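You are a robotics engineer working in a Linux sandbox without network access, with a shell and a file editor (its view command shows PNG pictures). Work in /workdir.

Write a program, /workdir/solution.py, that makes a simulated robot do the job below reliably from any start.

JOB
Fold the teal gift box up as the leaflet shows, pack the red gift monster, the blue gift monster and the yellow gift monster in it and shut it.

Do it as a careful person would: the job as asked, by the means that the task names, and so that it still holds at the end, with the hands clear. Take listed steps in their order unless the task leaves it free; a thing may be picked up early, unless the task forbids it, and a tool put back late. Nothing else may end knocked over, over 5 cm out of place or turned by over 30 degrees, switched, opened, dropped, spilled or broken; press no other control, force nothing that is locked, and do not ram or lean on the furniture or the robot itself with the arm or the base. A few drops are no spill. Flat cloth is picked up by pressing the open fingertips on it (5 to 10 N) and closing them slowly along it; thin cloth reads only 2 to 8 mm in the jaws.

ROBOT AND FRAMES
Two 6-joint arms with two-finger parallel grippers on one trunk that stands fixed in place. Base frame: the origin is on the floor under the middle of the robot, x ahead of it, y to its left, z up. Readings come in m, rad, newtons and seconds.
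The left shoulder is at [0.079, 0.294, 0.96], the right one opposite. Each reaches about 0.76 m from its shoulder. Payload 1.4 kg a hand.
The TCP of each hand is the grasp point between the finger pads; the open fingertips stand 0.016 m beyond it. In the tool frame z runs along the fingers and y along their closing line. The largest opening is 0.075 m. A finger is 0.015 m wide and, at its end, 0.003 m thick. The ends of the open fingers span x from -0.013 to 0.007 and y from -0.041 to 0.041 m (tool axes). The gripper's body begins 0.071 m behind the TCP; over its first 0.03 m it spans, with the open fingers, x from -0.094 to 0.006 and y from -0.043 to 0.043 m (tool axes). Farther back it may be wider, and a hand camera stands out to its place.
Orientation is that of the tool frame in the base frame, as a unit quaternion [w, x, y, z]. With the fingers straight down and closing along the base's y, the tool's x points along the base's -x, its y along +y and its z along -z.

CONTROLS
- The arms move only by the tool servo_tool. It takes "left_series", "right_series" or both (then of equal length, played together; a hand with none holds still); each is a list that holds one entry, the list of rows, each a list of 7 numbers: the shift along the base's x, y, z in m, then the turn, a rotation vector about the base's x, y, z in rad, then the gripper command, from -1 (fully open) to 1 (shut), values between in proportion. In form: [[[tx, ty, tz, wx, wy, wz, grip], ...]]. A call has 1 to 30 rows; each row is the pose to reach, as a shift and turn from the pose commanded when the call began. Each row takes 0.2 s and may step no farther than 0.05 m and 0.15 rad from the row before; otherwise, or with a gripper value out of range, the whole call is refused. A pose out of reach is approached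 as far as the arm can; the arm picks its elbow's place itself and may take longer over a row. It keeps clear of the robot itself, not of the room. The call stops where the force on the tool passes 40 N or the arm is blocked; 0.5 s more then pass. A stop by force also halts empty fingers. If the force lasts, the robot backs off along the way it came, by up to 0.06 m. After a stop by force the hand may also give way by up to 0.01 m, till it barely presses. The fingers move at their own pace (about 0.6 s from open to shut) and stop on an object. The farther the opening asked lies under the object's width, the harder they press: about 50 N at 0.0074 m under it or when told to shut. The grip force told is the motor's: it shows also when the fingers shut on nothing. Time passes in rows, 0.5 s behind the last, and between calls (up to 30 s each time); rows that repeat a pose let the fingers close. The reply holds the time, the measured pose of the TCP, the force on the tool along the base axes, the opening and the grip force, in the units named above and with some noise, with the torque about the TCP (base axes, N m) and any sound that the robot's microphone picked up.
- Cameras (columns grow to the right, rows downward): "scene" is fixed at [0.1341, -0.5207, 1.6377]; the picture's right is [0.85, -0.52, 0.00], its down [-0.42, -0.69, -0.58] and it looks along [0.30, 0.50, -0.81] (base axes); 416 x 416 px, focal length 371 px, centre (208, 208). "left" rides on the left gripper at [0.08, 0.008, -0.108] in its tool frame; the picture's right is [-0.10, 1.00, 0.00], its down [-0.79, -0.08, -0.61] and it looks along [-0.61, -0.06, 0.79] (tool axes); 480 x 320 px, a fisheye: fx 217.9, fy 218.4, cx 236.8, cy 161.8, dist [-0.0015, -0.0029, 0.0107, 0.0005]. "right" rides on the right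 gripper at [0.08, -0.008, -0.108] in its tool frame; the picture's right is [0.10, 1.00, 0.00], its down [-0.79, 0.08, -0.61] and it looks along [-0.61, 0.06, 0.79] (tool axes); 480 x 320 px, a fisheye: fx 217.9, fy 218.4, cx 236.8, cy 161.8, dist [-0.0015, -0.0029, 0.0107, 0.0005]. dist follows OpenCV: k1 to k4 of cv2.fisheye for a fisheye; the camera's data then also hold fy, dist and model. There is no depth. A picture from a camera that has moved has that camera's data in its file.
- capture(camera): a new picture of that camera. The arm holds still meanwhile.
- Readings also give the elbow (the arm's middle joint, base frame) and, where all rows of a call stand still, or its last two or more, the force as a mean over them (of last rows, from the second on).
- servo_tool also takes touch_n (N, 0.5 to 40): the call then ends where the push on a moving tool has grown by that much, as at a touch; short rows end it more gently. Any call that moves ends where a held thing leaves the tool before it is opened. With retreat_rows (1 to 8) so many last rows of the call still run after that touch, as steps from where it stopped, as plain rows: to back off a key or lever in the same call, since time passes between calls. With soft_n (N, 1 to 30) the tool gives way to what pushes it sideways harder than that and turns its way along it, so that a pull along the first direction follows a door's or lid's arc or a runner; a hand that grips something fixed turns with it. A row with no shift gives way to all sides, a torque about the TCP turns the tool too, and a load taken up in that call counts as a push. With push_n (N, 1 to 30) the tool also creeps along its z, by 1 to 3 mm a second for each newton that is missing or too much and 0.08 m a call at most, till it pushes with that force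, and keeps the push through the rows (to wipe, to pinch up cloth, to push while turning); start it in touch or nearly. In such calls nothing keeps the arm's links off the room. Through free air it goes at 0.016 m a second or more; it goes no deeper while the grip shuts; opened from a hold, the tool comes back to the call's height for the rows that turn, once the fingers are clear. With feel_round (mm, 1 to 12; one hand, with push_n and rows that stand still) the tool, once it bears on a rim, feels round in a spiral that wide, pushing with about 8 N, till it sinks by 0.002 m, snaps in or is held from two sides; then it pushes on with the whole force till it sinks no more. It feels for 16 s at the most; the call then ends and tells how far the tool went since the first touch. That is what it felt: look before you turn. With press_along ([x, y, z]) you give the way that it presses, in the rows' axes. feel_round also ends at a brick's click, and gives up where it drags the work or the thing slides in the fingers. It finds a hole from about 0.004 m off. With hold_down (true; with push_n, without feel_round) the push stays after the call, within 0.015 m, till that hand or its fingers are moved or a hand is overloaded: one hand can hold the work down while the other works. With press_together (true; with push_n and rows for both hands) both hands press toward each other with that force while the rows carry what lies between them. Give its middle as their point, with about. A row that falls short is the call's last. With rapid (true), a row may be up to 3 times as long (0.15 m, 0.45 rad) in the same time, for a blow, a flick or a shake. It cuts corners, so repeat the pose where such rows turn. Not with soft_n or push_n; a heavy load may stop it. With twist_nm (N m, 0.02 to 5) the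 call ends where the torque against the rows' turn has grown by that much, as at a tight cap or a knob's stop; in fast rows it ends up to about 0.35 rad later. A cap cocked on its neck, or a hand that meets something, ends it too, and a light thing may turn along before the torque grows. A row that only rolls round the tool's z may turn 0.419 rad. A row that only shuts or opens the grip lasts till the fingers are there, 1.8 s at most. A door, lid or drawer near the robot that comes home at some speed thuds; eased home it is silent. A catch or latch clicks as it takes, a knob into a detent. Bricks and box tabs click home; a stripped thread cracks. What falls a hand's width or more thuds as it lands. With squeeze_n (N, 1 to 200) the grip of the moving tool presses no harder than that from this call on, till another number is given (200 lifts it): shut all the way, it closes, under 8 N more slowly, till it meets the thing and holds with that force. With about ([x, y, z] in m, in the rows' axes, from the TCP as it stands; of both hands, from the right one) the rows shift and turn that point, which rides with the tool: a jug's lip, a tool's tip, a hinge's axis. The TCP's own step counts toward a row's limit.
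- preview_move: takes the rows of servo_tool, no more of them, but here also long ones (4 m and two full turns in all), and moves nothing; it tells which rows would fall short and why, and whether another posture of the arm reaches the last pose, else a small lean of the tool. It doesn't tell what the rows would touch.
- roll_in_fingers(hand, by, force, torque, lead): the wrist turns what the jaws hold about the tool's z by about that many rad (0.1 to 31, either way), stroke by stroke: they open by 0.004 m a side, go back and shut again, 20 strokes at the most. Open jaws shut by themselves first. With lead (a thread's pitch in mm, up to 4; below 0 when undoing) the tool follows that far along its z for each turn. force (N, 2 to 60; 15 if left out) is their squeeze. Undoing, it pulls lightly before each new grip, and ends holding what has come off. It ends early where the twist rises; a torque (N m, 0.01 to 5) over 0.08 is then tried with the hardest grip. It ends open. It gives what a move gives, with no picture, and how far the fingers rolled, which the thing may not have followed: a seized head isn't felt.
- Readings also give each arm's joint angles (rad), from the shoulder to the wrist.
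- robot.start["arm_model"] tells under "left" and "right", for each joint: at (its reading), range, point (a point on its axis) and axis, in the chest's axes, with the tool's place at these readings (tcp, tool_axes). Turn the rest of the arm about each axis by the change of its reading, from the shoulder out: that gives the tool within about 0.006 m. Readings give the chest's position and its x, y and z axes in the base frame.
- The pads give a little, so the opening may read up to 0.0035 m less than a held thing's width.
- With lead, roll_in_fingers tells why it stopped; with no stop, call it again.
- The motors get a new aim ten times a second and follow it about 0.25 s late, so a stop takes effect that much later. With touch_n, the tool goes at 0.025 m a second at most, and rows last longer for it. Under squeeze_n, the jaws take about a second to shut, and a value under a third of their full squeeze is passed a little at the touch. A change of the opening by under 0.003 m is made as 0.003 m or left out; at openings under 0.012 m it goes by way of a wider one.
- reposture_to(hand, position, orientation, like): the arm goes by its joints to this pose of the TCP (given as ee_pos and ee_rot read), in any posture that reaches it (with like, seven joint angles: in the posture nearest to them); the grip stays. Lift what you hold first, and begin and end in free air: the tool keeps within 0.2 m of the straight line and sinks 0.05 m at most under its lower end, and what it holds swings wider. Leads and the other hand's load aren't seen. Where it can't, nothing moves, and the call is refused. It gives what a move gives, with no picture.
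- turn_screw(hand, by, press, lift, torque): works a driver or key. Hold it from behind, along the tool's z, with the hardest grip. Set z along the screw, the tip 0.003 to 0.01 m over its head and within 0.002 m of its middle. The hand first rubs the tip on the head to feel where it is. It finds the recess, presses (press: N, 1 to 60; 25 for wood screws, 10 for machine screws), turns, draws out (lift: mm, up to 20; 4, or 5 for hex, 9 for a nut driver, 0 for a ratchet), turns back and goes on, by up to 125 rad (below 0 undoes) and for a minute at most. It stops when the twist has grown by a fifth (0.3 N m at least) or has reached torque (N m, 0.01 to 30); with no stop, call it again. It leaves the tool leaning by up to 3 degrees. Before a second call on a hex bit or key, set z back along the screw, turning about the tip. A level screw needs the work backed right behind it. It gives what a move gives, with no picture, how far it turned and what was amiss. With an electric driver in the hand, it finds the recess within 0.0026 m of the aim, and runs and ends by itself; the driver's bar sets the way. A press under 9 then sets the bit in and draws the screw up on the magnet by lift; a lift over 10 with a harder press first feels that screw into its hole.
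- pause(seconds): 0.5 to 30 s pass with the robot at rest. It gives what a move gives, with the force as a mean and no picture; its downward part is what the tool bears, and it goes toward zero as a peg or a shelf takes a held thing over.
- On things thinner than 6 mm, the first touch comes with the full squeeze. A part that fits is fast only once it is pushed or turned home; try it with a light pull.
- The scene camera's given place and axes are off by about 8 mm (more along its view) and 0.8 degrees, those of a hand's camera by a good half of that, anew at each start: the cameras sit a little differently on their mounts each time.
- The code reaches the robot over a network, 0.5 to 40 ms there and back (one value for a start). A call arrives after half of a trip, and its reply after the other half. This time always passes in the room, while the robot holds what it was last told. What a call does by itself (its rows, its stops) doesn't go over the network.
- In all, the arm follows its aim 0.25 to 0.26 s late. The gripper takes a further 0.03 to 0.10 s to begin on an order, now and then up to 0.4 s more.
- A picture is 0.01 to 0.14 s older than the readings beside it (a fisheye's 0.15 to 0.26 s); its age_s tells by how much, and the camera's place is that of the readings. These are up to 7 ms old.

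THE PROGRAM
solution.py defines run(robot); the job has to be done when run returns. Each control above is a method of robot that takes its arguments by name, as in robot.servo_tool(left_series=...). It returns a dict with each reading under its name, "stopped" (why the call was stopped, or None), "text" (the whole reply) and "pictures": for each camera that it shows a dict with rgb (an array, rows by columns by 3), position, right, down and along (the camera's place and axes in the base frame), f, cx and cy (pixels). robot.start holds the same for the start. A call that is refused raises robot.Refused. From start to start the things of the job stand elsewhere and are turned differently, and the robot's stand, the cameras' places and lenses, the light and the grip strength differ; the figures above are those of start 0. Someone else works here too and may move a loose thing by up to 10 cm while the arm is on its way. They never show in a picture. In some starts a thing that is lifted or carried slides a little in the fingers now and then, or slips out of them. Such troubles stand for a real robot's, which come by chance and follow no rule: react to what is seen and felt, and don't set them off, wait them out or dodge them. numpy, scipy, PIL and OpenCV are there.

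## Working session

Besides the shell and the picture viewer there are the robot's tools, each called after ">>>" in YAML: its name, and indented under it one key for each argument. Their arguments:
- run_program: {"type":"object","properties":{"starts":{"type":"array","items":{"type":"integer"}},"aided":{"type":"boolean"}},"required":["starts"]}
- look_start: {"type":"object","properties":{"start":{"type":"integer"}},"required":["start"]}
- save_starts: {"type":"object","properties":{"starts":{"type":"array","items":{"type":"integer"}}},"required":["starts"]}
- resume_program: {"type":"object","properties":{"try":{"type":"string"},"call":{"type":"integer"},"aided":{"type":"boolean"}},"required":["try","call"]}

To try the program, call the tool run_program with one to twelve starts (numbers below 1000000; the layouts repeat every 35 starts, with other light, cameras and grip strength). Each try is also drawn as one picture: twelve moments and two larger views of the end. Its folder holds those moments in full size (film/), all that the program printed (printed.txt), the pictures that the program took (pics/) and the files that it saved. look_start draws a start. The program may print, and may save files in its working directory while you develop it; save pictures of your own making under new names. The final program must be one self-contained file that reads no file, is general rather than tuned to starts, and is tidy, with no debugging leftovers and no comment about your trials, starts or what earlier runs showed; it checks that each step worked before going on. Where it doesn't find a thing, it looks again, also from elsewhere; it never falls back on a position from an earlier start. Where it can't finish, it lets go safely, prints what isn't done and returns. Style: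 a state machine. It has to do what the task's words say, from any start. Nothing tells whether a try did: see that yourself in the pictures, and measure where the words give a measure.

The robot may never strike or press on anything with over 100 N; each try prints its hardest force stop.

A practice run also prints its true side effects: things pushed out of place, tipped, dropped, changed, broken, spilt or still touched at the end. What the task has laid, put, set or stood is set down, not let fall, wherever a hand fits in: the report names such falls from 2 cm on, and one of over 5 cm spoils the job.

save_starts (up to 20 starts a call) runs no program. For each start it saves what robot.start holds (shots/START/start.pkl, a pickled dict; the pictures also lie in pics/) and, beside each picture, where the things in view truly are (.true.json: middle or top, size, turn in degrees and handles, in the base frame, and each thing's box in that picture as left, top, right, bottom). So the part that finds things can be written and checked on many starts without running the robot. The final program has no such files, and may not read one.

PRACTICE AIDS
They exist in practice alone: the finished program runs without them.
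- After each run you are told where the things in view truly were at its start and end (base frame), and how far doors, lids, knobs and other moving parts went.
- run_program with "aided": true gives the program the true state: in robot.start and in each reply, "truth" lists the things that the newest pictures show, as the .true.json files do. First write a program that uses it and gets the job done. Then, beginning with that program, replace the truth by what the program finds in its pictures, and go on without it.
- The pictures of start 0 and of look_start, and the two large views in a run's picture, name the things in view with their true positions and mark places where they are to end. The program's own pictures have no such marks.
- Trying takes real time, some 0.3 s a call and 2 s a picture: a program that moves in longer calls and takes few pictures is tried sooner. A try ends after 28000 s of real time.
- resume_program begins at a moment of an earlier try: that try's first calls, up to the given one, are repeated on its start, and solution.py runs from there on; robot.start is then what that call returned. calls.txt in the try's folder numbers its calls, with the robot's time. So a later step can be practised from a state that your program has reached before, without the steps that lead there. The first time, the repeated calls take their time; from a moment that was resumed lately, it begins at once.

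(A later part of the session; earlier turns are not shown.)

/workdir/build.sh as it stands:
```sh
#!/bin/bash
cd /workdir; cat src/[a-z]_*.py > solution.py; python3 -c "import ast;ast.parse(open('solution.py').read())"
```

```bash
cd /workdir; sh build.sh; wc -l src/*.py; cat src/a_geom.py src/b_arm.py
```

```text
  108 src/a_geom.py
  275 src/b_arm.py
  122 src/c_box.py
  206 src/d_sight.py
  233 src/e_eyes.py
  123 src/f_table.py
  678 src/g_job.py
  113 src/z_dev.py
 1858 total
import re
from collections import Counter
from contextlib import suppress
from copy import copy
from itertools import accumulate, product

import cv2
import numpy as np
from scipy.ndimage import map_coordinates
from scipy.optimize import least_squares
from scipy.spatial import cKDTree
from scipy.spatial.transform import Rotation

# Lengths are in millimetres, angles in degrees and forces in newtons unless said otherwise.
TABLE = 740.0
EYE = np.eye(3)


class Halt(Exception):
    """A step cannot be carried on."""


def sin(a):
    return np.sin(np.radians(a))


def cos(a):
    return np.cos(np.radians(a))


def wrap(a):
    return (a + 180) % 360 - 180


def norm(v):
    return np.linalg.norm(v, axis=-1)


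def unit(v):
    return v / (norm(v)[..., None] + 1e-12)


def dot(a, b):
    return (a * b).sum(-1)


def expr(w):
    """Rotation matrix of a rotation vector in radians."""
    return cv2.Rodrigues(np.asarray(w, float))[0]


def logr(R):
    return Rotation.from_matrix(R).as_rotvec()


def rot(x=0.0, y=0.0, z=0.0):
    return expr(np.radians([x, y, z]))


def aim(tilt=0.0, pitch=0.0, roll=0.0, yaw=0.0):
    """Tool orientation in the box's axes. At zero the fingers point down and close along x, with the
    camera to the front; tilt swings them toward +x, pitch toward +y, roll turns the camera toward +x."""
    return rot(z=yaw) @ rot(y=-tilt) @ rot(x=pitch) @ rot(z=90 + roll) @ np.diag([-1.0, 1.0, -1.0])


class Frame:
    """A rigid frame."""

    def __init__(self, R=EYE, p=(0, 0, 0)):
        self.R, self.p = np.array(R, float), np.array(p, float)

    def __call__(self, points):
        return self.p + np.asarray(points, float) @ self.R.T

    def local(self, points):
        return (np.asarray(points, float) - self.p) @ self.R

    def sub(self, R=EYE, at=(0, 0, 0)):
        return Frame(self.R @ R, self(at))

    def turned(self, R, about):
        return self.sub(R, about - R @ about)

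    def __matmul__(self, other):
        return self.sub(other.R, other.p)

    def inverse(self):
        return Frame(self.R.T, -self.p @ self.R)

    def nudged(self, twist):
        """Shifted and turned (radians) along its own axes."""
        return self.sub(expr(twist[3:]), twist[:3])

    def twist_to(self, other):
        return np.r_[self.local(other.p), logr(self.R.T @ other.R)]


WORLD = Frame()


def on_table(x, y, yaw):
    return Frame(rot(z=yaw), (x, y, TABLE))


def placed(places, local):
    """Places on the table (x, y, yaw), from those given relative to other places."""
    (x, y, yaw), (u, v, turn) = np.moveaxis(places, -1, 0), np.moveaxis(local, -1, 0)
    return np.stack([x + cos(yaw) * u - sin(yaw) * v, y + sin(yaw) * u + cos(yaw) * v, yaw + turn], -1)


# ---------------------------------------------------------------- arms

JOINTS = [0, 1, 3, 4, 5, 6]
STIFFNESS = np.array([80, 80, 80, 10, 10, 10]) * 1e3    # N mm per radian
OPEN = 75.0
ELBOW_BENT = 0.4    # radians; a straighter elbow gains no reach
MAX_LEAD = 125.0    # a command much farther from the tool than this counts as blocked
PALM = np.array([*product((7, -44, -94), (-45, 45), (-71, -90))])
WRIST = np.array([*product((-75, -13), (-31, 31), (-130, -190)), *product([96], (-18, 18), (-102, -128))])
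FINGER = np.array([(0, 2, 16), (7, 11, -20), (-42, 11, -20), (7, 17, -41), (-68, 11, -41), (7, 22, -62), (-44, 16, -62), (-94, 10, -62), (7, 0, -62)])


def hand_parts(gap):
    """Points on the parts of a hand, in its own frame."""
    return [WRIST, PALM] + [(FINGER + (0, gap / 2, 0)) * (1, s, 1) for s in (-1, 1)]


def meets_trunk(tool, margin=0):
    x, _, z = tool([(80, 0, -115), (0, 0, 0), (-20, 35, -90), (-20, -35, -90), (-44, 0, -170)]).T
    return np.any((x < 196 + margin) & (z < 878 + margin))


class Chain:
    """Kinematics of one arm; joint angles are in radians."""

    def __init__(self, model, chest):
        self.points = (np.array(model["point"])[JOINTS] + chest) * 1000
        axes = np.array(model["axis"])[JOINTS]
        self.axes = axes / norm(axes)[:, None]
        self.zero = np.array(model["at"])[JOINTS]
        self.low, self.high = np.array(model["range"])[JOINTS].T
        self.low[2] = ELBOW_BENT
        self.tool = Frame(expr(logr(np.array(model["tool_axes"]).T)), (np.array(model["tcp"]) + chest) * 1000)

    def links(self, q):
        """The tool's frame, and each joint's place and axis."""
        R, t, points, axes = EYE, np.zeros(3), np.empty((6, 3)), np.empty((6, 3))
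        for i in range(6):
            points[i], axes[i] = R @ self.points[i] + t, R @ self.axes[i]
            R = R @ expr(self.axes[i] * (q[i] - self.zero[i]))
            t = points[i] - R @ self.points[i]
        return Frame(R @ self.tool.R, R @ self.tool.p + t), points, axes

    def pose(self, q):
        return self.links(q)[0]

    def jacobian(self, q, point=(0, 0, 0)):
        tool, points, axes = self.links(q)
        return np.cross(axes, tool(point) - points).T

    def solve(self, goal, q, point=(0, 0, 0), margin=0.04):
        """Joint angles that bring this point of the tool to its goal, the tool leaning where it must.
        With them come the distance and the angle (degrees) that are left."""
        low, high, target = self.low + margin, self.high - margin, goal(point)
        for i in range(80):
            tool, points, axes = self.links(q)
            weight = 200 if i < 20 else 25
            e = np.r_[target - tool(point), weight * logr(goal.R @ tool.R.T)]
            J = np.vstack([np.cross(axes, tool(point) - points).T, weight * axes.T])
            pull = J.T @ e
            J = J * ~((q <= low) & (pull < 0) | (q >= high) & (pull > 0))
            dq = np.linalg.solve(J.T @ J + (1 + 0.05 * e @ e + 30 * norm(e[:3])) * np.eye(6), J.T @ e)
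            if e @ e < 1e-4 or i > 20 and np.abs(dq).max() < 1e-4:
                break
            q = np.clip(q + dq * min(1, 0.4 / np.abs(dq).max()), low, high)
        return q, norm(e[:3]), np.degrees(norm(e[3:]) / weight)


class Way:
    """A way-point: a point of the hand goes to `at` in `frame`, with the tool turned as R and pushing with `push`.
    `finger` picks that point: the middle of the tips (0), the tip on the tool's +y (1) or -y (-1) side."""

    def __init__(self, frame, at, R, gap=None, finger=0, push=(0, 0, 0), point=(0, 0, 16), step=40, turn=8, rows=1, stay=0, slack=10, margin=0):
        self.at, self.R, self.push = frame(at), frame.R @ R, frame.R @ np.array(push, float)
        self.gap, self.finger, self.point, self.margin = gap, finger, np.array(point, float), margin
        self.step, self.turn, self.rows, self.stay, self.slack = step, np.radians(turn), rows, stay, slack

    def offset(self, gap):
        return self.point + (0, self.finger * gap / 2, 0)

    def tool(self):
        return Frame(self.R, self.at - self.R @ self.offset(self.gap or 0))


class Arm:
    """One arm: its calibration, and commands that allow for its soft, rubbing joints."""

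    def __init__(self, name, start):
        self.name, self.side = name, -1 if name == "left" else 1
        self.chain = Chain(start["arm_model"][name], start["chest position"])
        self.shoulder = self.chain.points[0, :2]
        self.offset, self.reach = np.zeros(6), np.array([0, 0, -4.0])
        self.q, self.table = self.chain.zero, None
        self.read(start)
        self.gap = self.opening
        self.anchor()

    def read(self, reply):
        w, x, y, z = reply[self.name + "_ee_rot"]
        self.told = Frame(Rotation.from_quat([x, y, z, w]).as_matrix(), np.array(reply[self.name + "_ee_pos"]) * 1000)
        self.before, self.q = self.q, np.array(reply[self.name + "_joint angles"])[JOINTS]
        self.opening = reply[self.name + "_opening"] * 1000

    def anchor(self):
        """Take the measured pose as the commanded one, as the robot does after a stop."""
        self.sent, self.sent_q = self.told, self.q.copy()
        self.relax()

    def relax(self):
        """Give up the goal and any push; the next move begins where the tool is."""
        self.goal, self.push = self.q.copy(), np.zeros(3)
        self.sense, self.trim, self.load = np.zeros(6), np.zeros(6), np.zeros(6)

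    def pose(self, q=None):
        """Where the tool truly is at these joint readings."""
        return self.chain.pose((self.q if q is None else q) + self.offset).sub(at=self.reach)

    def solve(self, frame, q, point=(0, 0, 16)):
        q, miss, lean = self.chain.solve(frame.sub(at=-self.reach), q + self.offset, point + self.reach)
        return q - self.offset, miss, lean

    def friction(self, q):
        """How far each joint trails its command, in radians."""
        tool, points, _ = self.chain.links(q)
        centres = np.array([points[2], points[3], points[4], points[5] + 50 * tool.R[:, 2]])
        weight = (norm((centres - points[0])[:, :2]) - 20) @ [7.4, 7.4, 8.8, 6.9]
        return np.array([0.004, 3e-6 * weight, 0.019, 0.019, 0.015, 0.014])

    def plan(self, ways):
        """Rows of (joint angles, push, push's joint lead, gap) through the way-points."""
        q, push, gap, rows = self.goal, self.push, self.gap, []
        tool = self.pose(q)
        for way in ways:
            start, turn = tool(way.offset(gap)), logr(way.R @ tool.R.T)
            last_gap = gap if way.gap is None else way.gap
            n = int(max(way.rows, np.ceil(norm(way.at - start) / way.step), np.ceil(norm(turn) / way.turn)))
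            for k in np.arange(1, n + 1) / n:
                R, g, f = expr(turn * k) @ tool.R, gap + (last_gap - gap) * k, push + (way.push - push) * k
                target = Frame(R, start + (way.at - start) * k - R @ way.offset(g))
                q, miss, lean = self.solve(target, q, way.offset(g))
                if miss > 2 or lean > (way.slack if k == 1 else 30):
                    raise Halt(f"the {self.name} hand cannot reach {target.p.round()}")
                load = self.chain.jacobian(q, way.offset(g) + self.reach).T @ f / STIFFNESS
                load *= min(1, MAX_LEAD / max(norm(self.chain.jacobian(q) @ load), 1))
                share = next((share for share in (1, 0.8, 0.6) if not meets_trunk(self.chain.pose(q + share * load))), None)
                if share is None:
                    raise Halt(f"the {self.name} hand would meet the trunk at {target.p.round()}")
                if self.table and self.table.in_the_way(self.pose(q)(np.vstack(hand_parts(g))), self.chain.links(q)[1], way.margin if k == 1 else min(0, way.margin)):
                    raise Halt(f"the {self.name} arm would come too near something at {target.p.round()}")
                load = share * load
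                rows.append((q, f, load, g))
            rows += rows[-1:] * way.stay
            tool, push, gap = self.pose(q), way.push, last_gap
        return rows

    def can(self, ways):
        try:
            return bool(self.plan(ways))
        except Halt:
            return False

    def command(self, q, push, load, gap):
        change = q - self.goal
        self.sense = np.clip(self.sense + change / 0.003, -1, 1)
        self.trim = self.trim * np.exp(-np.abs(change) / 0.15)
        self.goal, self.push, self.load, self.gap = q, push, load, gap
        return self.lead(q)

    def lead(self, q):
        return np.clip(q + self.sense * self.friction(q) + self.trim + self.load, self.chain.low + 0.01, self.chain.high - 0.01)

    def force(self, lag):
        """The push of the fingertips that this lag of the joints amounts to."""
        weights = 1 / self.friction(self.q).clip(0.008)
        J = (self.chain.jacobian(self.q, (0, 0, 16)) / STIFFNESS * weights).T
        return np.linalg.lstsq(J, lag * weights, rcond=None)[0]

    def observe(self, limit):
        """Take what the joints trail by, beyond their friction, into the next commands."""
        lag, rub, moved = self.sent_q - self.q - self.load, self.friction(self.q), self.q - self.before
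        self.trim = np.where(np.abs(moved) > 0.002, lag - np.sign(moved) * rub, np.clip(self.trim, lag - rub, lag + rub))
        self.trim *= min(1, limit / max(norm(self.force(self.trim)), 0.01))

    def follow(self, q, push, load, gap):
        self.goal, self.push, self.load, self.gap = q, push, load, gap
        self.sense = np.clip((q - self.q) / 0.003, -1, 1)
        return self.lead(q)

    def error(self):
        return self.pose(self.goal).p - self.pose().p


class Rig:
    """Both arms, moved together."""

    def __init__(self, robot):
        self.robot, self.reply, self.clicks = robot, robot.start, 0
        self.arms = self.left, self.right = Arm("left", robot.start), Arm("right", robot.start)

    def twin(self):
        """A copy that only plans its moves."""
        twin = copy(self)
        twin.robot, twin.arms = None, (copy(self.left), copy(self.right))
        twin.left, twin.right = twin.arms
        return twin

    def plans(self, paths):
        """The arms' rows, of one length."""
        plans = {arm: arm.plan(ways if isinstance(ways, list) else [ways]) or [(arm.goal, arm.push, arm.load, arm.gap)]
                 for arm, ways in paths.items()}
        return [{arm: plan[min(i, len(plan) - 1)] for arm, plan in plans.items()} for i in range(max(map(len, plans.values())))]

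    def move(self, paths, hold=0, laden=False):
        """Go through the way-points at one go."""
        steps = self.plans(paths)
        self.play([{arm: (arm.command(*row), row[3]) for arm, row in step.items()} for step in steps + steps[-1:] * hold], laden)

    def track(self, paths, limit=5):
        """Go row by row, and make up for whatever holds the hands back, up to `limit` newtons."""
        for step in self.plans(paths):
            for arm in step:
                arm.observe(limit)
            self.play([{arm: (arm.follow(*row), row[3]) for arm, row in step.items()}])

    def settle(self, *arms, within=1.5, tries=2, limit=2):
        for _ in range(tries):
            off = {arm: [] for arm in arms if norm(arm.error()) > within}
            if off:
                self.track(off, limit)

    def play(self, steps, laden=False):
        """Send rows of joint angles and gaps. Unless `laden`, it is no matter if something leaves the jaws."""
        if not self.robot:
            for arm in steps[-1]:
                arm.q, arm.opening = arm.goal, max(arm.gap, 2)
        held = {arm: (arm.sent_q, arm.gap) for arm in self.arms}
        while steps and self.robot:
            steps = self.in_short_rows(steps)
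            steps = steps[self.send(steps[:30]):]
            stop = self.reply["stopped"] or next((key for key in self.reply if " hand " in key), None)
            if stop and (laden or "left the tool" not in stop):
                raise Halt(f"the move was cut short ({stop})")
            if stop:
                steps = [held | step for step in steps]

    @staticmethod
    def in_short_rows(steps):
        rows, last = [], {arm: (arm.sent_q, arm.sent) for arm in steps[0]}
        for step in steps:
            for n in range(1, 60):
                parts = {arm: np.linspace(last[arm][0], q, n + 1)[1:] for arm, (q, _) in step.items()}
                poses = {arm: [last[arm][1]] + [arm.chain.pose(q) for q in part] for arm, part in parts.items()}
                if all(norm(a.p - b.p) < 48 and norm(logr(a.R @ b.R.T)) < 0.146 for p in poses.values() for a, b in zip(p, p[1:])):
                    break
            rows += [{arm: (parts[arm][i], step[arm][1]) for arm in step} for i in range(n)]
            last = {arm: (parts[arm][-1], poses[arm][-1]) for arm in step}
        return rows

    def send(self, rows):
        """One call of the robot; gives the number of rows that it got through."""
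        def entry(arm, q, gap):
            pose = arm.chain.pose(q)
            return [*((pose.p - arm.sent.p) / 1000).tolist(), *logr(pose.R @ arm.sent.R.T).tolist(), float(np.clip(1 - 2 * gap / OPEN, -1, 1))]
        self.reply = self.robot.servo_tool(**{arm.name + "_series": [[entry(arm, *row[arm]) for row in rows]] for arm in rows[0]})
        for arm in self.arms:
            arm.read(self.reply)
        self.clicks += str(self.reply.get("heard", "")).count("click")
        stop = re.search(r"row (\d+)", self.reply["stopped"] or "")
        for arm, (q, _) in rows[-1].items():
            arm.sent_q, arm.sent = q, arm.chain.pose(q)
        for arm in self.arms if stop else ():
            arm.sent_q, arm.sent = arm.q.copy(), arm.told
        return max(1, int(stop[1]) - 1) if stop else len(rows)
```

```bash
cd /workdir; cat src/c_box.py
```

```text
# ---------------------------------------------------------------- the box

# Box axes: origin under the base's middle, +x to the right, +y toward the lid.
# Each panel is given on the flat blank: parent, a point of its crease, the way from the crease outward, outline.
CARD = 3.0
MID = CARD / 2


def both_halves(half):
    return half + [(-x, y) for x, y in reversed(half)]


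def blank_panels():
    panels = {
        "base": (None, None, None, both_halves([(89, -74), (89, 74)])),
        "front wall": ("base", (0, -74), (0, -1), both_halves([(90, -123.5), (90, -74)])),
        "wall top": ("front wall", (0, -123.5), (0, -1), both_halves([(86, -130), (86, -123.5)])),
        "inner wall": ("wall top", (0, -130), (0, -1),
                       both_halves([(33, -176), (33, -179), (66, -179), (66, -176), (83, -176), (85.5, -130)])),
        "back wall": ("base", (0, 74), (0, 1), both_halves([(88.5, 74), (88.5, 123)])),
        "lid": ("back wall", (0, 123), (0, 1), both_halves([(84.5, 123), (84.5, 261)])),
        "lid flap": ("lid", (0, 261), (0, 1), both_halves([(79, 261), (68, 301)]))}
    right = {
        "side": ("base", (89, 0), (1, 0), [(89, -71), (138, -71), (138, 71), (89, 71)]),
        "front ear": ("side", (114, -71), (0, -1), [(92, -71), (92, -129), (126, -129), (136, -109), (136.5, -71)]),
        "back ear": ("side", (114, 71), (0, 1), [(92.5, 71), (136.5, 71), (136, 107), (126, 127), (92.5, 127)]),
        "lid wing": ("lid", (84.5, 190), (1, 0),
                     [(84.5, 129), (93, 132), (104, 142), (115, 156), (125.5, 175), (125.5, 238), (84.5, 254)])}
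    for s, hand in (-1, "left "), (1, "right "):
        for name, (parent, pivot, out, outline) in right.items():
            panels[hand + name] = (hand + parent if parent == "side" else parent, (s * pivot[0], pivot[1]),
                                   (s * out[0], out[1]), [(s * x, y) for x, y in outline[::s]])
    return panels


PANELS = blank_panels()
CREASES = [name for name in PANELS if name != "base"]


def rim_points(outline):
    """Points a few millimetres apart along an outline, and its direction there."""
    corners = np.c_[outline, np.full(len(outline), MID)]
    points, along = [], []
    for a, b in zip(corners, np.roll(corners, -1, 0)):
        n = int(norm(b - a) // 5) + 1
        points += list(a + (b - a) * (np.arange(n)[:, None] + 0.5) / n)
        along += [unit(b - a)] * n
    turn = np.sign(cv2.contourArea(np.float32(outline), True))
    return np.array(points), np.array(along) * turn


def lineage(name):
    return [] if name == "base" else lineage(PANELS[name][0]) + [name]


RIMS = [rim_points(panel[3]) for panel in PANELS.values()]
RIM_PANEL = np.concatenate([np.full(len(points), i) for i, (points, _) in enumerate(RIMS)])
MOVED_BY = np.array([[name in lineage(panel) for name in CREASES] for panel in PANELS])


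MIDDLE_OF_BLANK, FRICTION_RADIUS = np.array([0, 55, 0]), 145


def blank_pushes():
    """The ways to push the flat blank with a fingertip, from its notches and edges. For each: where the tip comes down,
    where it meets the card, and the blank's places as the tip goes on in even steps."""
    nooks = [(92, -135, 135, 45), (104, 135, 205, 50), (86, 263, 222, 30), (132, 205, 180, 0), (20, -183, 90, 0), (50, -185, 90, 0),
             (15, 307, 270, 0), (45, 307, 270, 0), *((144, y, 180, 0) for y in (-85, -30, 15, 55, 90))]
    pushes = []
    for (x, y, inward, cone), s in product(nooks, (-1, 1)):
        tip = np.array([s * x, y, 0])
        for angle in np.unique(inward + cone * np.linspace(-1, 1, 5)):
            arm, shift = tip - MIDDLE_OF_BLANK, np.array([s * cos(angle), sin(angle), 0])
            spin = np.cross(arm, shift) / FRICTION_RADIUS ** 2
            step = (shift - np.cross(spin, MIDDLE_OF_BLANK) + np.degrees(spin)) / norm(shift + np.cross(spin, arm))
            places = list(accumulate([5 * step] * 63, placed, initial=np.zeros(3)))
            pushes.append((tip - 22 * np.array([s * cos(inward), sin(inward), 0]), tip, places[::3]))
    return map(np.array, zip(*pushes))


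LANDINGS, CONTACTS, PUSHED = blank_pushes()


class Box:
    """The box's place on the table and the angle of each crease."""

    def __init__(self, x, y, yaw, angles=None):
        self.place = np.array([x, y, wrap(yaw)], float)
        self.angles = {name: 0.0 for name in CREASES} | (angles or {})
        self.frame = on_table(*self.place)
        self.frames = {"base": self.frame}

    def bent(self, angles):
        return Box(*self.place, self.angles | angles)

    def moved(self, place):
        return Box(*place, self.angles)

    def panel(self, name, angle=None):
        """The frame that takes points of the flat blank to where this panel has them."""
        if angle is None:
            if name not in self.frames:
                self.frames[name] = self.panel(name, self.angles[name])
            return self.frames[name]
        parent, pivot, out, _ = PANELS[name]
        return self.panel(parent).turned(rot(out[1] * angle, -out[0] * angle), np.array([*pivot, MID]))

    def rim(self):
        """Points along all panels' edges."""
        return np.vstack([self.panel(name)(points) for name, (points, _) in zip(PANELS, RIMS)])

    def rim_axes(self):
        """At each of those points, the edge's direction and the panel's normal."""
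        along = np.vstack([along @ self.panel(name).R.T for name, (_, along) in zip(PANELS, RIMS)])
        return along, np.array([self.panel(name).R[:, 2] for name in PANELS])[RIM_PANEL]

    def hinges(self):
        """A point on each crease and its axis."""
        creases = [(self.panel(parent), pivot, out) for parent, pivot, out, _ in map(PANELS.get, CREASES)]
        return np.array([(F((*pivot, MID)), F.R @ (out[1], -out[0], 0)) for F, pivot, out in creases]).transpose(1, 0, 2)
```

```bash
cd /workdir; cat src/d_sight.py src/e_eyes.py
```

```text
# ---------------------------------------------------------------- seeing the box

WOOD = np.array([173.0, 144, 106])    # the table's colour in white light
COLOURS = "red", "blue", "yellow"
MONSTER = 20    # how high a monster's middle lies


def disc(radius):
    return cv2.getStructuringElement(cv2.MORPH_ELLIPSE, (2 * radius + 1,) * 2)


def at_pixels(image, uv):
    """The image's values at these pixels; zero outside."""
    u, v = np.moveaxis(np.rint(uv).astype(int), -1, 0)
    inside = (u >= 0) & (v >= 0) & (u < image.shape[1]) & (v < image.shape[0])
    return image[v * inside, u * inside] * inside


class Picture:
    """A picture with its lens and camera frame, sorted into teal card, bare table and the rest."""

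    def __init__(self, data):
        self.given = self.camera = Frame(expr(logr(np.array([data["right"], data["down"], data["along"]]).T)), np.array(data["position"]) * 1000)
        self.focal, self.centre = np.array([data["f"], data.get("fy", data["f"])]), np.array([data["cx"], data["cy"]]) - 0.5
        self.lens = np.r_[data["dist"][::-1], 1] if "dist" in data else None
        self.rgb = cv2.GaussianBlur(np.float32(data["rgb"]), (0, 0), 0.7)

    def sort(self, hands):
        """Sorts the pixels; `hands` holds points on each part of the hands, which may look like the table."""
        hidden = np.zeros(self.rgb.shape[:2], np.uint8)
        for part in map(self.camera.local, hands):
            if part[:, 2].min() > 10:
                cv2.fillPoly(hidden, [cv2.convexHull(np.int32(self.pixels(part)))], 1)
        r, g, b = np.moveaxis(self.rgb, -1, 0)
        teal = (g - r > 6 + 0.13 * g) & (b - g < 0.55 * (g - r)) & (b - r > 0.4 * (g - r))
        wood = (r - b > 8 + 0.16 * r) & (b > 0.25 * r) & (g > 0.58 * r) | (r > 240) & (r - b > 10)
        self.teal = cv2.morphologyEx(np.uint8(teal), cv2.MORPH_OPEN, disc(1))
        self.cut_edges = (cv2.morphologyEx((g - r).clip(0) / (g + 10), cv2.MORPH_BLACKHAT, disc(4)) / 0.2).clip(0, 1)
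        self.clear = (1 - cv2.dilate(hidden, disc(4))) & (cv2.blur(r + g + b, (15, 15)) > 25)
        self.wood = self.clear & wood
        self.evidence = np.int8(self.teal) - np.int8(self.wood)
        self.find_outline((g + b) / 2 - r)

    def bare(self):
        """The table's pixels, without those of white things in warm light."""
        r, _, b = np.moveaxis(self.rgb, -1, 0)
        warmth = (r - b) / (r + 1)
        usual = np.median(np.r_[warmth[(self.wood > 0) & (r < 245)], 0.3])
        return (self.wood > 0) & np.where(r < 245, warmth > 0.7 * usual, r - b > 30)

    def pixels(self, local):
        """Where points given in the camera's frame are in the picture."""
        across, depth = local[..., :2], local[..., 2]
        if self.lens is None:
            return self.centre + self.focal * across / depth.clip(1e-3)[..., None]
        off = norm(across) + 1e-9
        angle = np.arctan2(off, depth).clip(0, 1.5)
        return self.centre + self.focal * across * (angle * np.polyval(self.lens, angle ** 2) / off)[..., None]

    def rays(self, uv):
        across = (uv - self.centre) / self.focal
        off = norm(across) + 1e-9
        angle = np.arctan(off) if self.lens is None else off
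        for _ in range(0 if self.lens is None else 6):
            angle = off / np.polyval(self.lens, angle ** 2)
        return np.concatenate([across * (np.sin(angle) / off)[..., None], np.cos(angle)[..., None]], -1)

    def project(self, points):
        return self.pixels(self.camera.local(points))

    def on_level(self, uv, z):
        rays = self.rays(uv) @ self.camera.R.T
        return self.camera.p + rays * ((z - self.camera.p[2]) / rays[..., 2].clip(None, -1e-3))[..., None]

    def find_outline(self, tealness):
        """The rays along the border between card and table, with their outward normals."""
        solid = cv2.morphologyEx(self.teal, cv2.MORPH_CLOSE, disc(2))
        uv = np.argwhere(solid > cv2.erode(solid, disc(1)))[::2, ::-1].astype(float)
        smooth = cv2.GaussianBlur(tealness, (0, 0), 1.2)
        out = -unit(np.stack([at_pixels(slope, uv) for slope in np.gradient(smooth)[::-1]], -1))
        keep = (at_pixels(self.wood, uv + 4 * out) & at_pixels(self.teal, uv - 2 * out)) > at_pixels(self.teal, uv + 8 * out)
        uv, out = uv[keep], out[keep]
        steps = np.arange(-2.5, 3.1, 0.5)
        profile = map_coordinates(tealness, (uv[:, None] + steps[:, None] * out[:, None]).T[::-1], order=1, mode="nearest").T
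        fall = -np.diff(profile)
        fall = (fall - 0.4 * fall.max(1, keepdims=True)).clip(0) + 1e-6
        uv = uv + out * (fall @ (steps[1:] - 0.25) / fall.sum(1))[:, None]
        self.outline = self.rays(uv)
        self.outward = unit(self.rays(uv + out) - self.outline)

    def wedge_point(self, near):
        """The ray to the top of a wedge that shows about there against a plain ground, in a list; else an empty list."""
        u, v = corner = np.rint(self.pixels(near)).astype(int) - 9
        window = cv2.resize(self.rgb[v:v + 19, u:u + 19], None, fx=4, fy=4)
        ground, wedge = np.median(window[:8], (0, 1)), np.median(window[-8:, 28:48], (0, 1))
        share = (window - ground) @ (wedge - ground) / (norm(wedge - ground) ** 2 + 1)
        if norm(wedge - ground) < 50 or np.abs(share[:12]).max() > 0.3 or np.abs(share[:40, [0, -1]]).max() > 0.3:
            return []
        uv = np.argwhere(share > 0.5)[:, ::-1]
        top = uv[:, 1].min()
        return [self.rays(corner + (np.array([uv[uv[:, 1] < top + 8, 0].mean(), top]) - 1.5) / 4)]

    def monster(self, colour, table):
        """The middle of the monster of this colour, if it shows whole on the table; else None."""
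        balance = np.median(np.vstack([self.rgb[(self.wood > 0) & (self.rgb[..., 0] < 245)], WOOD]), 0)
        r, g, b = np.moveaxis(self.rgb * WOOD / WOOD[0] * balance[0] / balance, -1, 0)
        mask = {"red": (r > 1.7 * g + 8) & (b > 0.6 * g), "blue": (b > 1.45 * r + 8) & (b > 1.25 * g), "yellow": (b < 0.54 * g - 4) & (g > 0.71 * r)}
        uv = np.argwhere(cv2.morphologyEx(np.uint8(mask[colour]), cv2.MORPH_OPEN, disc(1)))[:, ::-1]
        points = self.on_level(uv, TABLE + MONSTER)
        cells = 3 * np.unique(np.rint(points[table.holds(points), :2] / 3), axis=0)
        if len(cells) < 50:
            return None
        middle = cells[cKDTree(cells).query_ball_point(cells, 30, return_length=True).argmax()]
        hull = cv2.moments(cv2.convexHull(np.float32(cells[norm(cells - middle) < 44])))
        middle = np.array([hull["m10"], hull["m01"], (TABLE + MONSTER) * hull["m00"]]) / (hull["m00"] + 1e-6)
        around = middle + [(32 * cos(a), 32 * sin(a), 0) for a in range(0, 360, 30)]
        return middle if 800 < hull["m00"] < 4500 and at_pixels(self.clear, self.project(around)).all() else None

    def drawn(self, local):
        """The mask of a box whose rim points are given in the camera's frame."""
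        mask, uv = np.zeros_like(self.teal), np.int32(self.pixels(local).clip(-2000, 2000) * 8)
        for i in range(len(PANELS)):
            cv2.fillPoly(mask, [uv[RIM_PANEL == i]], 1, shift=3)
        return mask

    def agreement(self, rim, camera=None):
        """The number of teal pixels that a box with this rim covers, less the table pixels that it covers."""
        return int((self.evidence * self.drawn((camera or self.camera).local(rim))).sum())

    def misfit(self, rim, camera):
        """The areas, in square millimetres, where the picture bears this box out and where it contradicts it."""
        mask = self.drawn(camera.local(rim))
        _, blobs = cv2.connectedComponents(self.teal)
        card = np.isin(blobs, blobs[(mask & self.teal) > 0])
        wrong = (card > cv2.dilate(mask, disc(2))).sum() + (cv2.erode(mask, disc(2)) & self.wood).sum()
        return np.array([(mask & self.teal).sum(), wrong]) * (norm(camera.p - rim.mean(0)) / self.focal[0]) ** 2

    def matches(self, camera, rim, along, normal, scale):
        """Pairs of a rim point on the box's silhouette and an outline ray. Gives the rim points' numbers, by how many
        pixels they stand out, how that grows as they shift, and weights."""
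        local, f = camera.local(rim), self.focal[0]
        far, along, normal = norm(local), along @ camera.R, normal @ camera.R
        out = unit(np.cross(local, along))
        out *= np.sign(dot(out, np.cross(along, normal)))[:, None]
        uv = self.pixels(local + out * np.maximum(5, 2.5 * far / f)[:, None])
        free = np.flatnonzero((at_pixels(1 - self.drawn(local), uv) > 0) & (local[:, 2] > 0.2 * far))
        if len(free) < 5 or len(self.outline) < 5:
            return np.zeros(0, int), np.zeros(0), np.zeros((0, 3)), np.zeros(0)
        ray, stiff = local / far[:, None], 6 + 2 * scale
        model, seen = np.c_[f * ray[free], stiff * out[free]], np.c_[f * self.outline, stiff * self.outward]
        i, j = free[cKDTree(model).query(seen)[1]], np.arange(len(seen))
        if scale > 2:
            shown = at_pixels(self.evidence, uv[free]) != 0
            i, j = np.r_[i, free[shown]], np.r_[j, cKDTree(seen).query(model[shown])[1]]
        apart = f * (ray[i] - self.outline[j])
        beyond = dot(apart, out[i]) + MID * np.abs(dot(out[i], normal[i])) * f / far[i]
        aside = (norm(apart - dot(apart, out[i])[:, None] * out[i]) - 3 * f / far[i]).clip(0)
        weight = (dot(out[i], self.outward[j]) > 0.75) / (1 + (beyond ** 2 + aside ** 2) / (2 * scale) ** 2) ** 2
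        return i, beyond, out[i] * (f / far[i])[:, None], weight


def fit_box(box, pictures, slack, shake, scales=(10, 7, 5, 3.5, 2.5, 1.7, 1.2, 0.9, 0.7, 0.7)):
    """Moves and bends the box till its silhouette lies on the pictures' outlines. `slack` is how far its place and
    angles, and `shake` how far the cameras (mm, degrees) may be off. Gives the box, and for each picture the camera's
    frame and how firmly the outline sets that."""
    n = 3 + len(CREASES)
    prior = 1 / np.r_[slack, np.tile(np.repeat([shake[0], np.radians(shake[1])], 3), len(pictures))] ** 2
    first, x = np.r_[box.place, [box.angles[name] for name in CREASES]], np.zeros(len(prior))
    for scale in scales:
        rim, axes, (pivots, hinges) = box.rim(), box.rim_axes(), box.hinges()
        H, pull, firmness = np.diag(prior), prior * x, []
        for k, picture in enumerate(pictures):
            own = slice(n + 6 * k, n + 6 * k + 6)
            camera = picture.camera.nudged(x[own])
            i, beyond, slope, weight = picture.matches(camera, rim, *axes, scale)
            J, world = np.zeros((len(i), len(x))), slope @ camera.R.T
            J[:, :2], J[:, 2] = world[:, :2], np.radians(np.cross(rim[i] - box.frame.p, world)[:, 2])
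            J[:, 3:n] = np.radians(dot(np.cross(rim[i, None] - pivots, world[:, None]), hinges)) * MOVED_BY[RIM_PANEL[i]]
            J[:, own] = -np.c_[slope, np.cross(camera.local(rim[i]), slope)]
            weighted = J.T * weight / (1.5 + scale) ** 2
            H, pull = H + weighted @ J, pull + weighted @ beyond
            firmness.append(weighted[own] @ J[:, own])
        x -= np.linalg.solve(H, pull)
        box = Box(*(first + x[:n])[:3], dict(zip(CREASES, (first + x[:n])[3:])))
    box.doubt = dict(zip(["x", "y", "yaw"] + CREASES, np.sqrt(np.diag(np.linalg.inv(H)))))
    return box, [picture.camera.nudged(twist) for picture, twist in zip(pictures, x[n:].reshape(-1, 6))], firmness


def search_box(box, pictures, reach, turn):
    """A few unlike places, within `reach` and `turn` of the box's own, where much of it falls on teal and little on bare table."""
    points = box.frame.local(box.rim())
    middles = np.array([points[RIM_PANEL == i].mean(0) for i in range(len(PANELS))])[RIM_PANEL]
    points = (points + 6 * unit(middles - points))[::9]
    steps = np.arange(-reach, reach + 1, 12)
    shifts = np.stack(np.meshgrid(steps, steps, [0]), -1).reshape(-1, 3)
    found, best = [], []
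    for yaw in box.place[2] + np.arange(-turn, turn + 1, 7.5):
        placed = on_table(*box.place[:2], yaw)(points) + shifts[:, None]
        score = sum(at_pixels(picture.evidence, picture.project(placed)).sum(1) for picture in pictures)
        found.append((score.max(), *(box.place + shifts[score.argmax()])[:2], yaw))
    for _, *place in sorted(found, reverse=True):
        if all(abs(wrap(place[2] - other.place[2])) > 25 for other in best):
            best.append(box.moved(place))
    return best[:3]


# ---------------------------------------------------------------- the cameras

BACKLASH = np.array([5, 2, 0.7, 1.5, 1.5, 1.8]) * 1e-3    # radians
WIDE = 20, 14, 10, 10, 7, 5, 3.5, 2.5, 1.7, 1.2, 0.9, 0.7, 0.7    # pixels by which a fit reaches out, round by round
MIDDLE, NARROW = WIDE[3:], WIDE[5:]
TIPS = np.array([(6.8, -39, 14), (6.8, 39, 14)])    # the open fingers' ends as the hand's camera sees them


class Eye:
    """A camera with its errors: those of the joints that carry it, then that of its seat."""

    def __init__(self, name, arm=None):
        self.name, self.arm, self.error = name, arm, np.zeros(12)
        self.spread = np.repeat([0.025, 4, 0.009] if arm else [1, 8, 0.014], [6, 3, 3])

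    def picture(self, reply, arms):
        picture, arm = Picture(reply["pictures"][self.name]), self.arm
        picture.eye = self
        if arm:
            picture.joints = arm.q - BACKLASH * np.clip((arm.sent_q - arm.q) / 0.012, -1, 1)
            picture.given, picture.open = arm.chain.pose(arm.q).inverse() @ picture.given, arm.opening > OPEN - 1
        self.place(picture)
        picture.sort([hand.pose()(part) for hand in arms for part in hand_parts(hand.opening)[1:]])
        return picture

    def place(self, picture):
        """Sets where the picture was truly taken from; gives how that changes with the errors."""
        tool, points, axes = self.arm.chain.links(picture.joints + self.error[:6]) if self.arm else (WORLD, *np.zeros((2, 6, 3)))
        picture.camera = camera = (tool @ picture.given).nudged(self.error[6:])
        return np.c_[np.c_[np.cross(axes, camera.p - points) @ camera.R, axes @ camera.R].T, np.eye(6)]

    def fingertips(self, pictures):
        """What the fingertips in its pictures say of the camera's seat: a firmness, and the pull against it."""
        pictures = [picture for picture in pictures if picture.eye is self and self.arm and picture.open]
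        H, pull = np.zeros((6, 6)), np.zeros(6)
        for tip in pictures[0].given.nudged(self.error[6:]).local(TIPS) if pictures else ():
            rays = [ray for picture in pictures for ray in picture.wedge_point(tip)]
            if len(rays) > 1:
                ray = unit(np.median(rays, 0))
                across, J = (EYE - np.outer(ray, ray)) / 0.6 ** 2, np.c_[-EYE, np.cross(EYE, tip)]
                H, pull = H + J.T @ across @ J, pull + J.T @ across @ tip
        return H, pull


def slack_of(shift=0.01, turn=0.01, bend=0.01, loose=()):
    """How far a box's place and creases may be off."""
    return np.r_[shift, shift, turn, [25 if name in loose else bend for name in CREASES]]


def calibrate(eyes, sightings):
    """Finds the cameras' errors from pairs of the flat blank and pictures of it, and puts the blanks right.
    The blank is taken to have stayed from one sighting to the next unless the pictures say otherwise."""
    n, ties = 12 * len(eyes), np.full(len(sightings) - 1, 1e-3)
    noise = np.diag(np.repeat([0.5, 0.002], 3) ** 2)
    x = np.r_[np.ravel([eye.error for eye in eyes]), np.ravel([box.place for box, _ in sightings])]
    prior = np.r_[np.ravel([eye.spread ** -2 for eye in eyes]), np.zeros(len(x) - n)]
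    for shake, scales in ((8, 3), WIDE), ((2, 0.7), NARROW):
        seen, seats = [], [eye.error[6:] for eye in eyes]
        tips = [eye.fingertips([p for _, pictures in sightings for p in pictures if scales is NARROW]) for eye in eyes]
        for k, (box, pictures) in enumerate(sightings):
            _, cameras, firmness = fit_box(box, pictures, slack_of(), shake, scales)
            seen += [(k, picture, box.frame.inverse() @ camera, np.linalg.solve(np.eye(6) + firm @ noise, firm))
                     for picture, camera, firm in zip(pictures, cameras, firmness)]
        for turn in range(15):
            H, pull = np.diag(prior + 1e-6), prior * x
            for k, picture, camera, firm in seen:
                own, at = 12 * eyes.index(picture.eye), n + 3 * k
                J, B = np.zeros((6, len(x))), on_table(*x[at:at + 3])
                J[:, own:own + 12], C = picture.eye.place(picture), B @ camera
                J[:3, at:at + 2], J[:, at + 2] = -C.R[:2].T, -np.radians(np.r_[np.cross(EYE[2], C.p - B.p) @ C.R, C.R[2]])
                off = C.twist_to(picture.camera)
                picture.chi = off @ firm @ off
                weighted = J.T @ firm / (1 + off @ firm @ off / 25 * (turn > 1))
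                H, pull = H + weighted @ J, pull + weighted @ off
            for k, (firm, off) in enumerate(tips):
                own = slice(12 * k + 6, 12 * k + 12)
                H[own, own] += firm
                pull[own] += off + firm @ (x[own] - seats[k])
            for k in range(len(ties)):
                J = np.zeros((3, len(x)))
                J[:, n + 3 * k:n + 3 * k + 6] = np.c_[-EYE, EYE]
                moved, scale = J @ x, np.array([1, 1, 9])
                moved[2] = wrap(moved[2])
                ties[k] = 9 / (0.01 + scale @ moved ** 2) if turn > 1 else 1e-3
                H, pull = H + ties[k] * (J.T * scale) @ J, pull + ties[k] * (J.T * scale) @ moved
            x -= np.linalg.solve(H, pull)
            for eye, error in zip(eyes, x[:n].reshape(-1, 12)):
                eye.error = error.copy()
        for sighting, place in zip(sightings, x[n:].reshape(-1, 3)):
            sighting[0] = Box(*place)
            for picture in sighting[1]:
                picture.eye.place(picture)
    for eye in eyes:
        if eye.arm:
            eye.arm.offset = eye.error[:6]


def best_fit(guesses, pictures, slack, shake, scales):
    """The best of the boxes fitted from these guesses; `right` and `wrong` are the areas that speak for and against it."""
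    fits = []
    for guess in guesses:
        box, cameras, _ = fit_box(guess, pictures, slack, shake, scales)
        rim = box.rim()
        box.right, box.wrong = sum(picture.misfit(rim, camera) for picture, camera in zip(pictures, cameras))
        fits.append(box)
    return max(fits, key=lambda box: box.right - 2 * box.wrong)


def scan_creases(box, pictures, names):
    """The box with these creases set, one after the other, to the angles that the pictures bear out best."""
    for name in sorted(names, key=CREASES.index):
        now = box.angles[name]
        box = max((box.bent({name: angle}) for angle in [now, *range(-50 if "ear" in name else 0, 111, 10)]),
                  key=lambda other: sum(picture.agreement(other.rim()) for picture in pictures) - 0.4 * abs(other.angles[name] - now))
    return box


def trace_ear(box, pictures, name):
    """The box with this ear where its cut top edge shows as a line across the card, if it does."""
    points = RIMS[list(PANELS).index(name)][0]
    top, angles = points[(np.abs(points[:, 0]) > 127) & (np.abs(points[:, 1]) > 86)], np.arange(30, 126, 2)
    edges = np.array([box.panel(name, angle)(top) for angle in angles])
    shown = sum(at_pixels(picture.cut_edges, picture.project(edges)).mean(1) for picture in pictures)
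    print("   ear", name, shown.max().round(2), angles[shown.argmax()])  # dev
    return box.bent({name: angles[shown.argmax()]}) if shown.max() > 0.4 * len(pictures) else box


class Seer(Rig):
    """The robot with its cameras, and what it knows of the box."""

    LOOKOUTS = ((26, 6, 0), (-30, 10, 0)), ((15, 30, 40), (-45, 25, -30)), ((45, 15, -30), (-20, 25, 40))

    def __init__(self, robot):
        super().__init__(robot)
        self.eyes = [Eye("left", self.left), Eye("right", self.right), Eye("scene")]
        self.table, self.sightings, self.loose = None, [], set()
        self.monsters, self.packed = {}, set()
        self.box = self.hoped = Box(430, 150, 0)

    def capture(self, *arms, scene=False):
        return [eye.picture(self.robot.capture(camera=eye.name), self.arms) for eye in self.eyes if eye.arm in arms or scene and not eye.arm]

    def gaze(self, arm, target, tilt, pitch, roll=0, far=200, gap=OPEN):
        """A way-point from which this hand's camera looks at the target, more aslant if it must."""
        for more in 0, 10, -10, 20, -20, 30, 40, 50:
            R = aim(tilt, pitch + more, roll * (1 - abs(more) / 60), -90)
            way = Way(WORLD, target - R @ (-20, 0, far - 16), R, gap, slack=20, step=46, margin=25)
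            if arm.can([way]):
                return way
        raise Halt(f"the {arm.name} hand cannot look at {np.round(target)}")

    def sight_blank(self, pictures):
        """Finds the flat blank, with cameras that may not be calibrated yet."""
        how = pictures, slack_of(100, 30), (8, 3), WIDE
        box = best_fit([self.box], *how)
        if box.wrong > 0.015 * box.right or box.right < 4e4:
            box = best_fit([box] + search_box(Box(430, 150, 0), pictures, 228, 180), *how)
        self.note("sight", box, pictures)
        if box.wrong < 0.04 * box.right and box.right > 4e4:
            self.box = self.hoped = Box(*box.place)
            self.sightings.append([self.box, pictures])

    def expect(self, angles=None, place=None):
        """Notes what the coming step is meant to change."""
        self.hoped = self.box.bent(angles or {}).moved(self.box.place if place is None else place)
        self.loose = set(angles or ())

    def believe(self, box):
        self.box, self.hoped = box, box.bent({name: self.hoped.angles[name] for name in self.loose})

    def to_lookout(self, views):
        """Aims both hands' cameras at the box, and more at the panels that were worked on."""
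        rim = self.hoped.rim()
        middle = (rim.min(0) + rim.max(0)) / 4 + self.hoped.frame.p / 2
        if 0 < len(self.loose) < 4:
            middle += 0.7 * (rim[np.isin(RIM_PANEL, [list(PANELS).index(name) for name in self.loose])].mean(0) - middle) * (1, 0, 0)
        middle[1:] = min(middle[1], 290), max(TABLE + 20, rim[:, 2].max() - 70)
        self.move({arm: self.gaze(arm, middle - (0, 50 * arm.side, 0), *view) for arm, view in zip(self.arms, views)}, hold=3)

    def locate(self, pictures):
        """Finds the box's place and folds in these pictures; tells whether that worked."""
        how = slack_of(10, 4, 2.5, self.loose), (0.8, 0.2), MIDDLE
        box = best_fit([self.hoped, self.box], pictures, *how)
        if box.wrong > 150:
            box = best_fit([box, scan_creases(box, pictures, self.loose)], pictures, *how)
        if box.wrong > 0.015 * box.right + 400 or box.right < 2e4:
            more = pictures + self.capture(scene=True)
            guesses = [box] + [scan_creases(guess, more, self.loose) for guess in search_box(self.hoped, more, 156, 90)]
            box = best_fit(guesses, more, *how)
            box = best_fit([box, scan_creases(box, more, CREASES)], more, *how)
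        self.note("look", box, pictures)
        if box.wrong > 0.03 * box.right + 400 or box.right < 2e4:
            return False
        for name in self.loose:
            if "ear" in name and box.angles[name] > 0:
                box = trace_ear(box, pictures, name)
        self.loose = set()
        self.believe(box)
        return True

    def spot_monsters(self, pictures):
        """Notes where the monsters show, each from the nearest camera."""
        for colour in COLOURS:
            seen = [(norm(at - picture.camera.p), *at) for picture in pictures for at in [picture.monster(colour, self.table)] if at is not None]
            if seen:
                self.monsters[colour] = np.array(min(seen)[1:])
                x, y, _ = self.box.frame.local(self.monsters[colour])
                self.packed = self.packed - {colour} | ({colour} if abs(x) < 57 and -36 < y < 70 else set())
        self.note_monsters()

    def look(self):
        """Finds the box anew, from other lookouts if need be."""
        for views in self.LOOKOUTS:
            self.to_lookout(views)
            pictures = self.capture(*self.arms)
            if self.locate(pictures):
                return self.spot_monsters(pictures)
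        raise Halt("the box cannot be made out")

    def ready(self, paths):
        """Goes to where the work begins, and makes sure that the box is still as it was; gives its frame."""
        self.move(paths, hold=3)
        if not self.robot:
            return self.box.frame
        pictures = self.capture(*paths)
        box = best_fit([self.box], pictures, slack_of(2, 0.7, 1.5), (0.8, 0.2), NARROW)
        self.note("ready", box, pictures)
        if box.wrong > 0.04 * box.right + 400:
            raise Halt("the box is not as it was")
        self.believe(box)
        return box.frame
```

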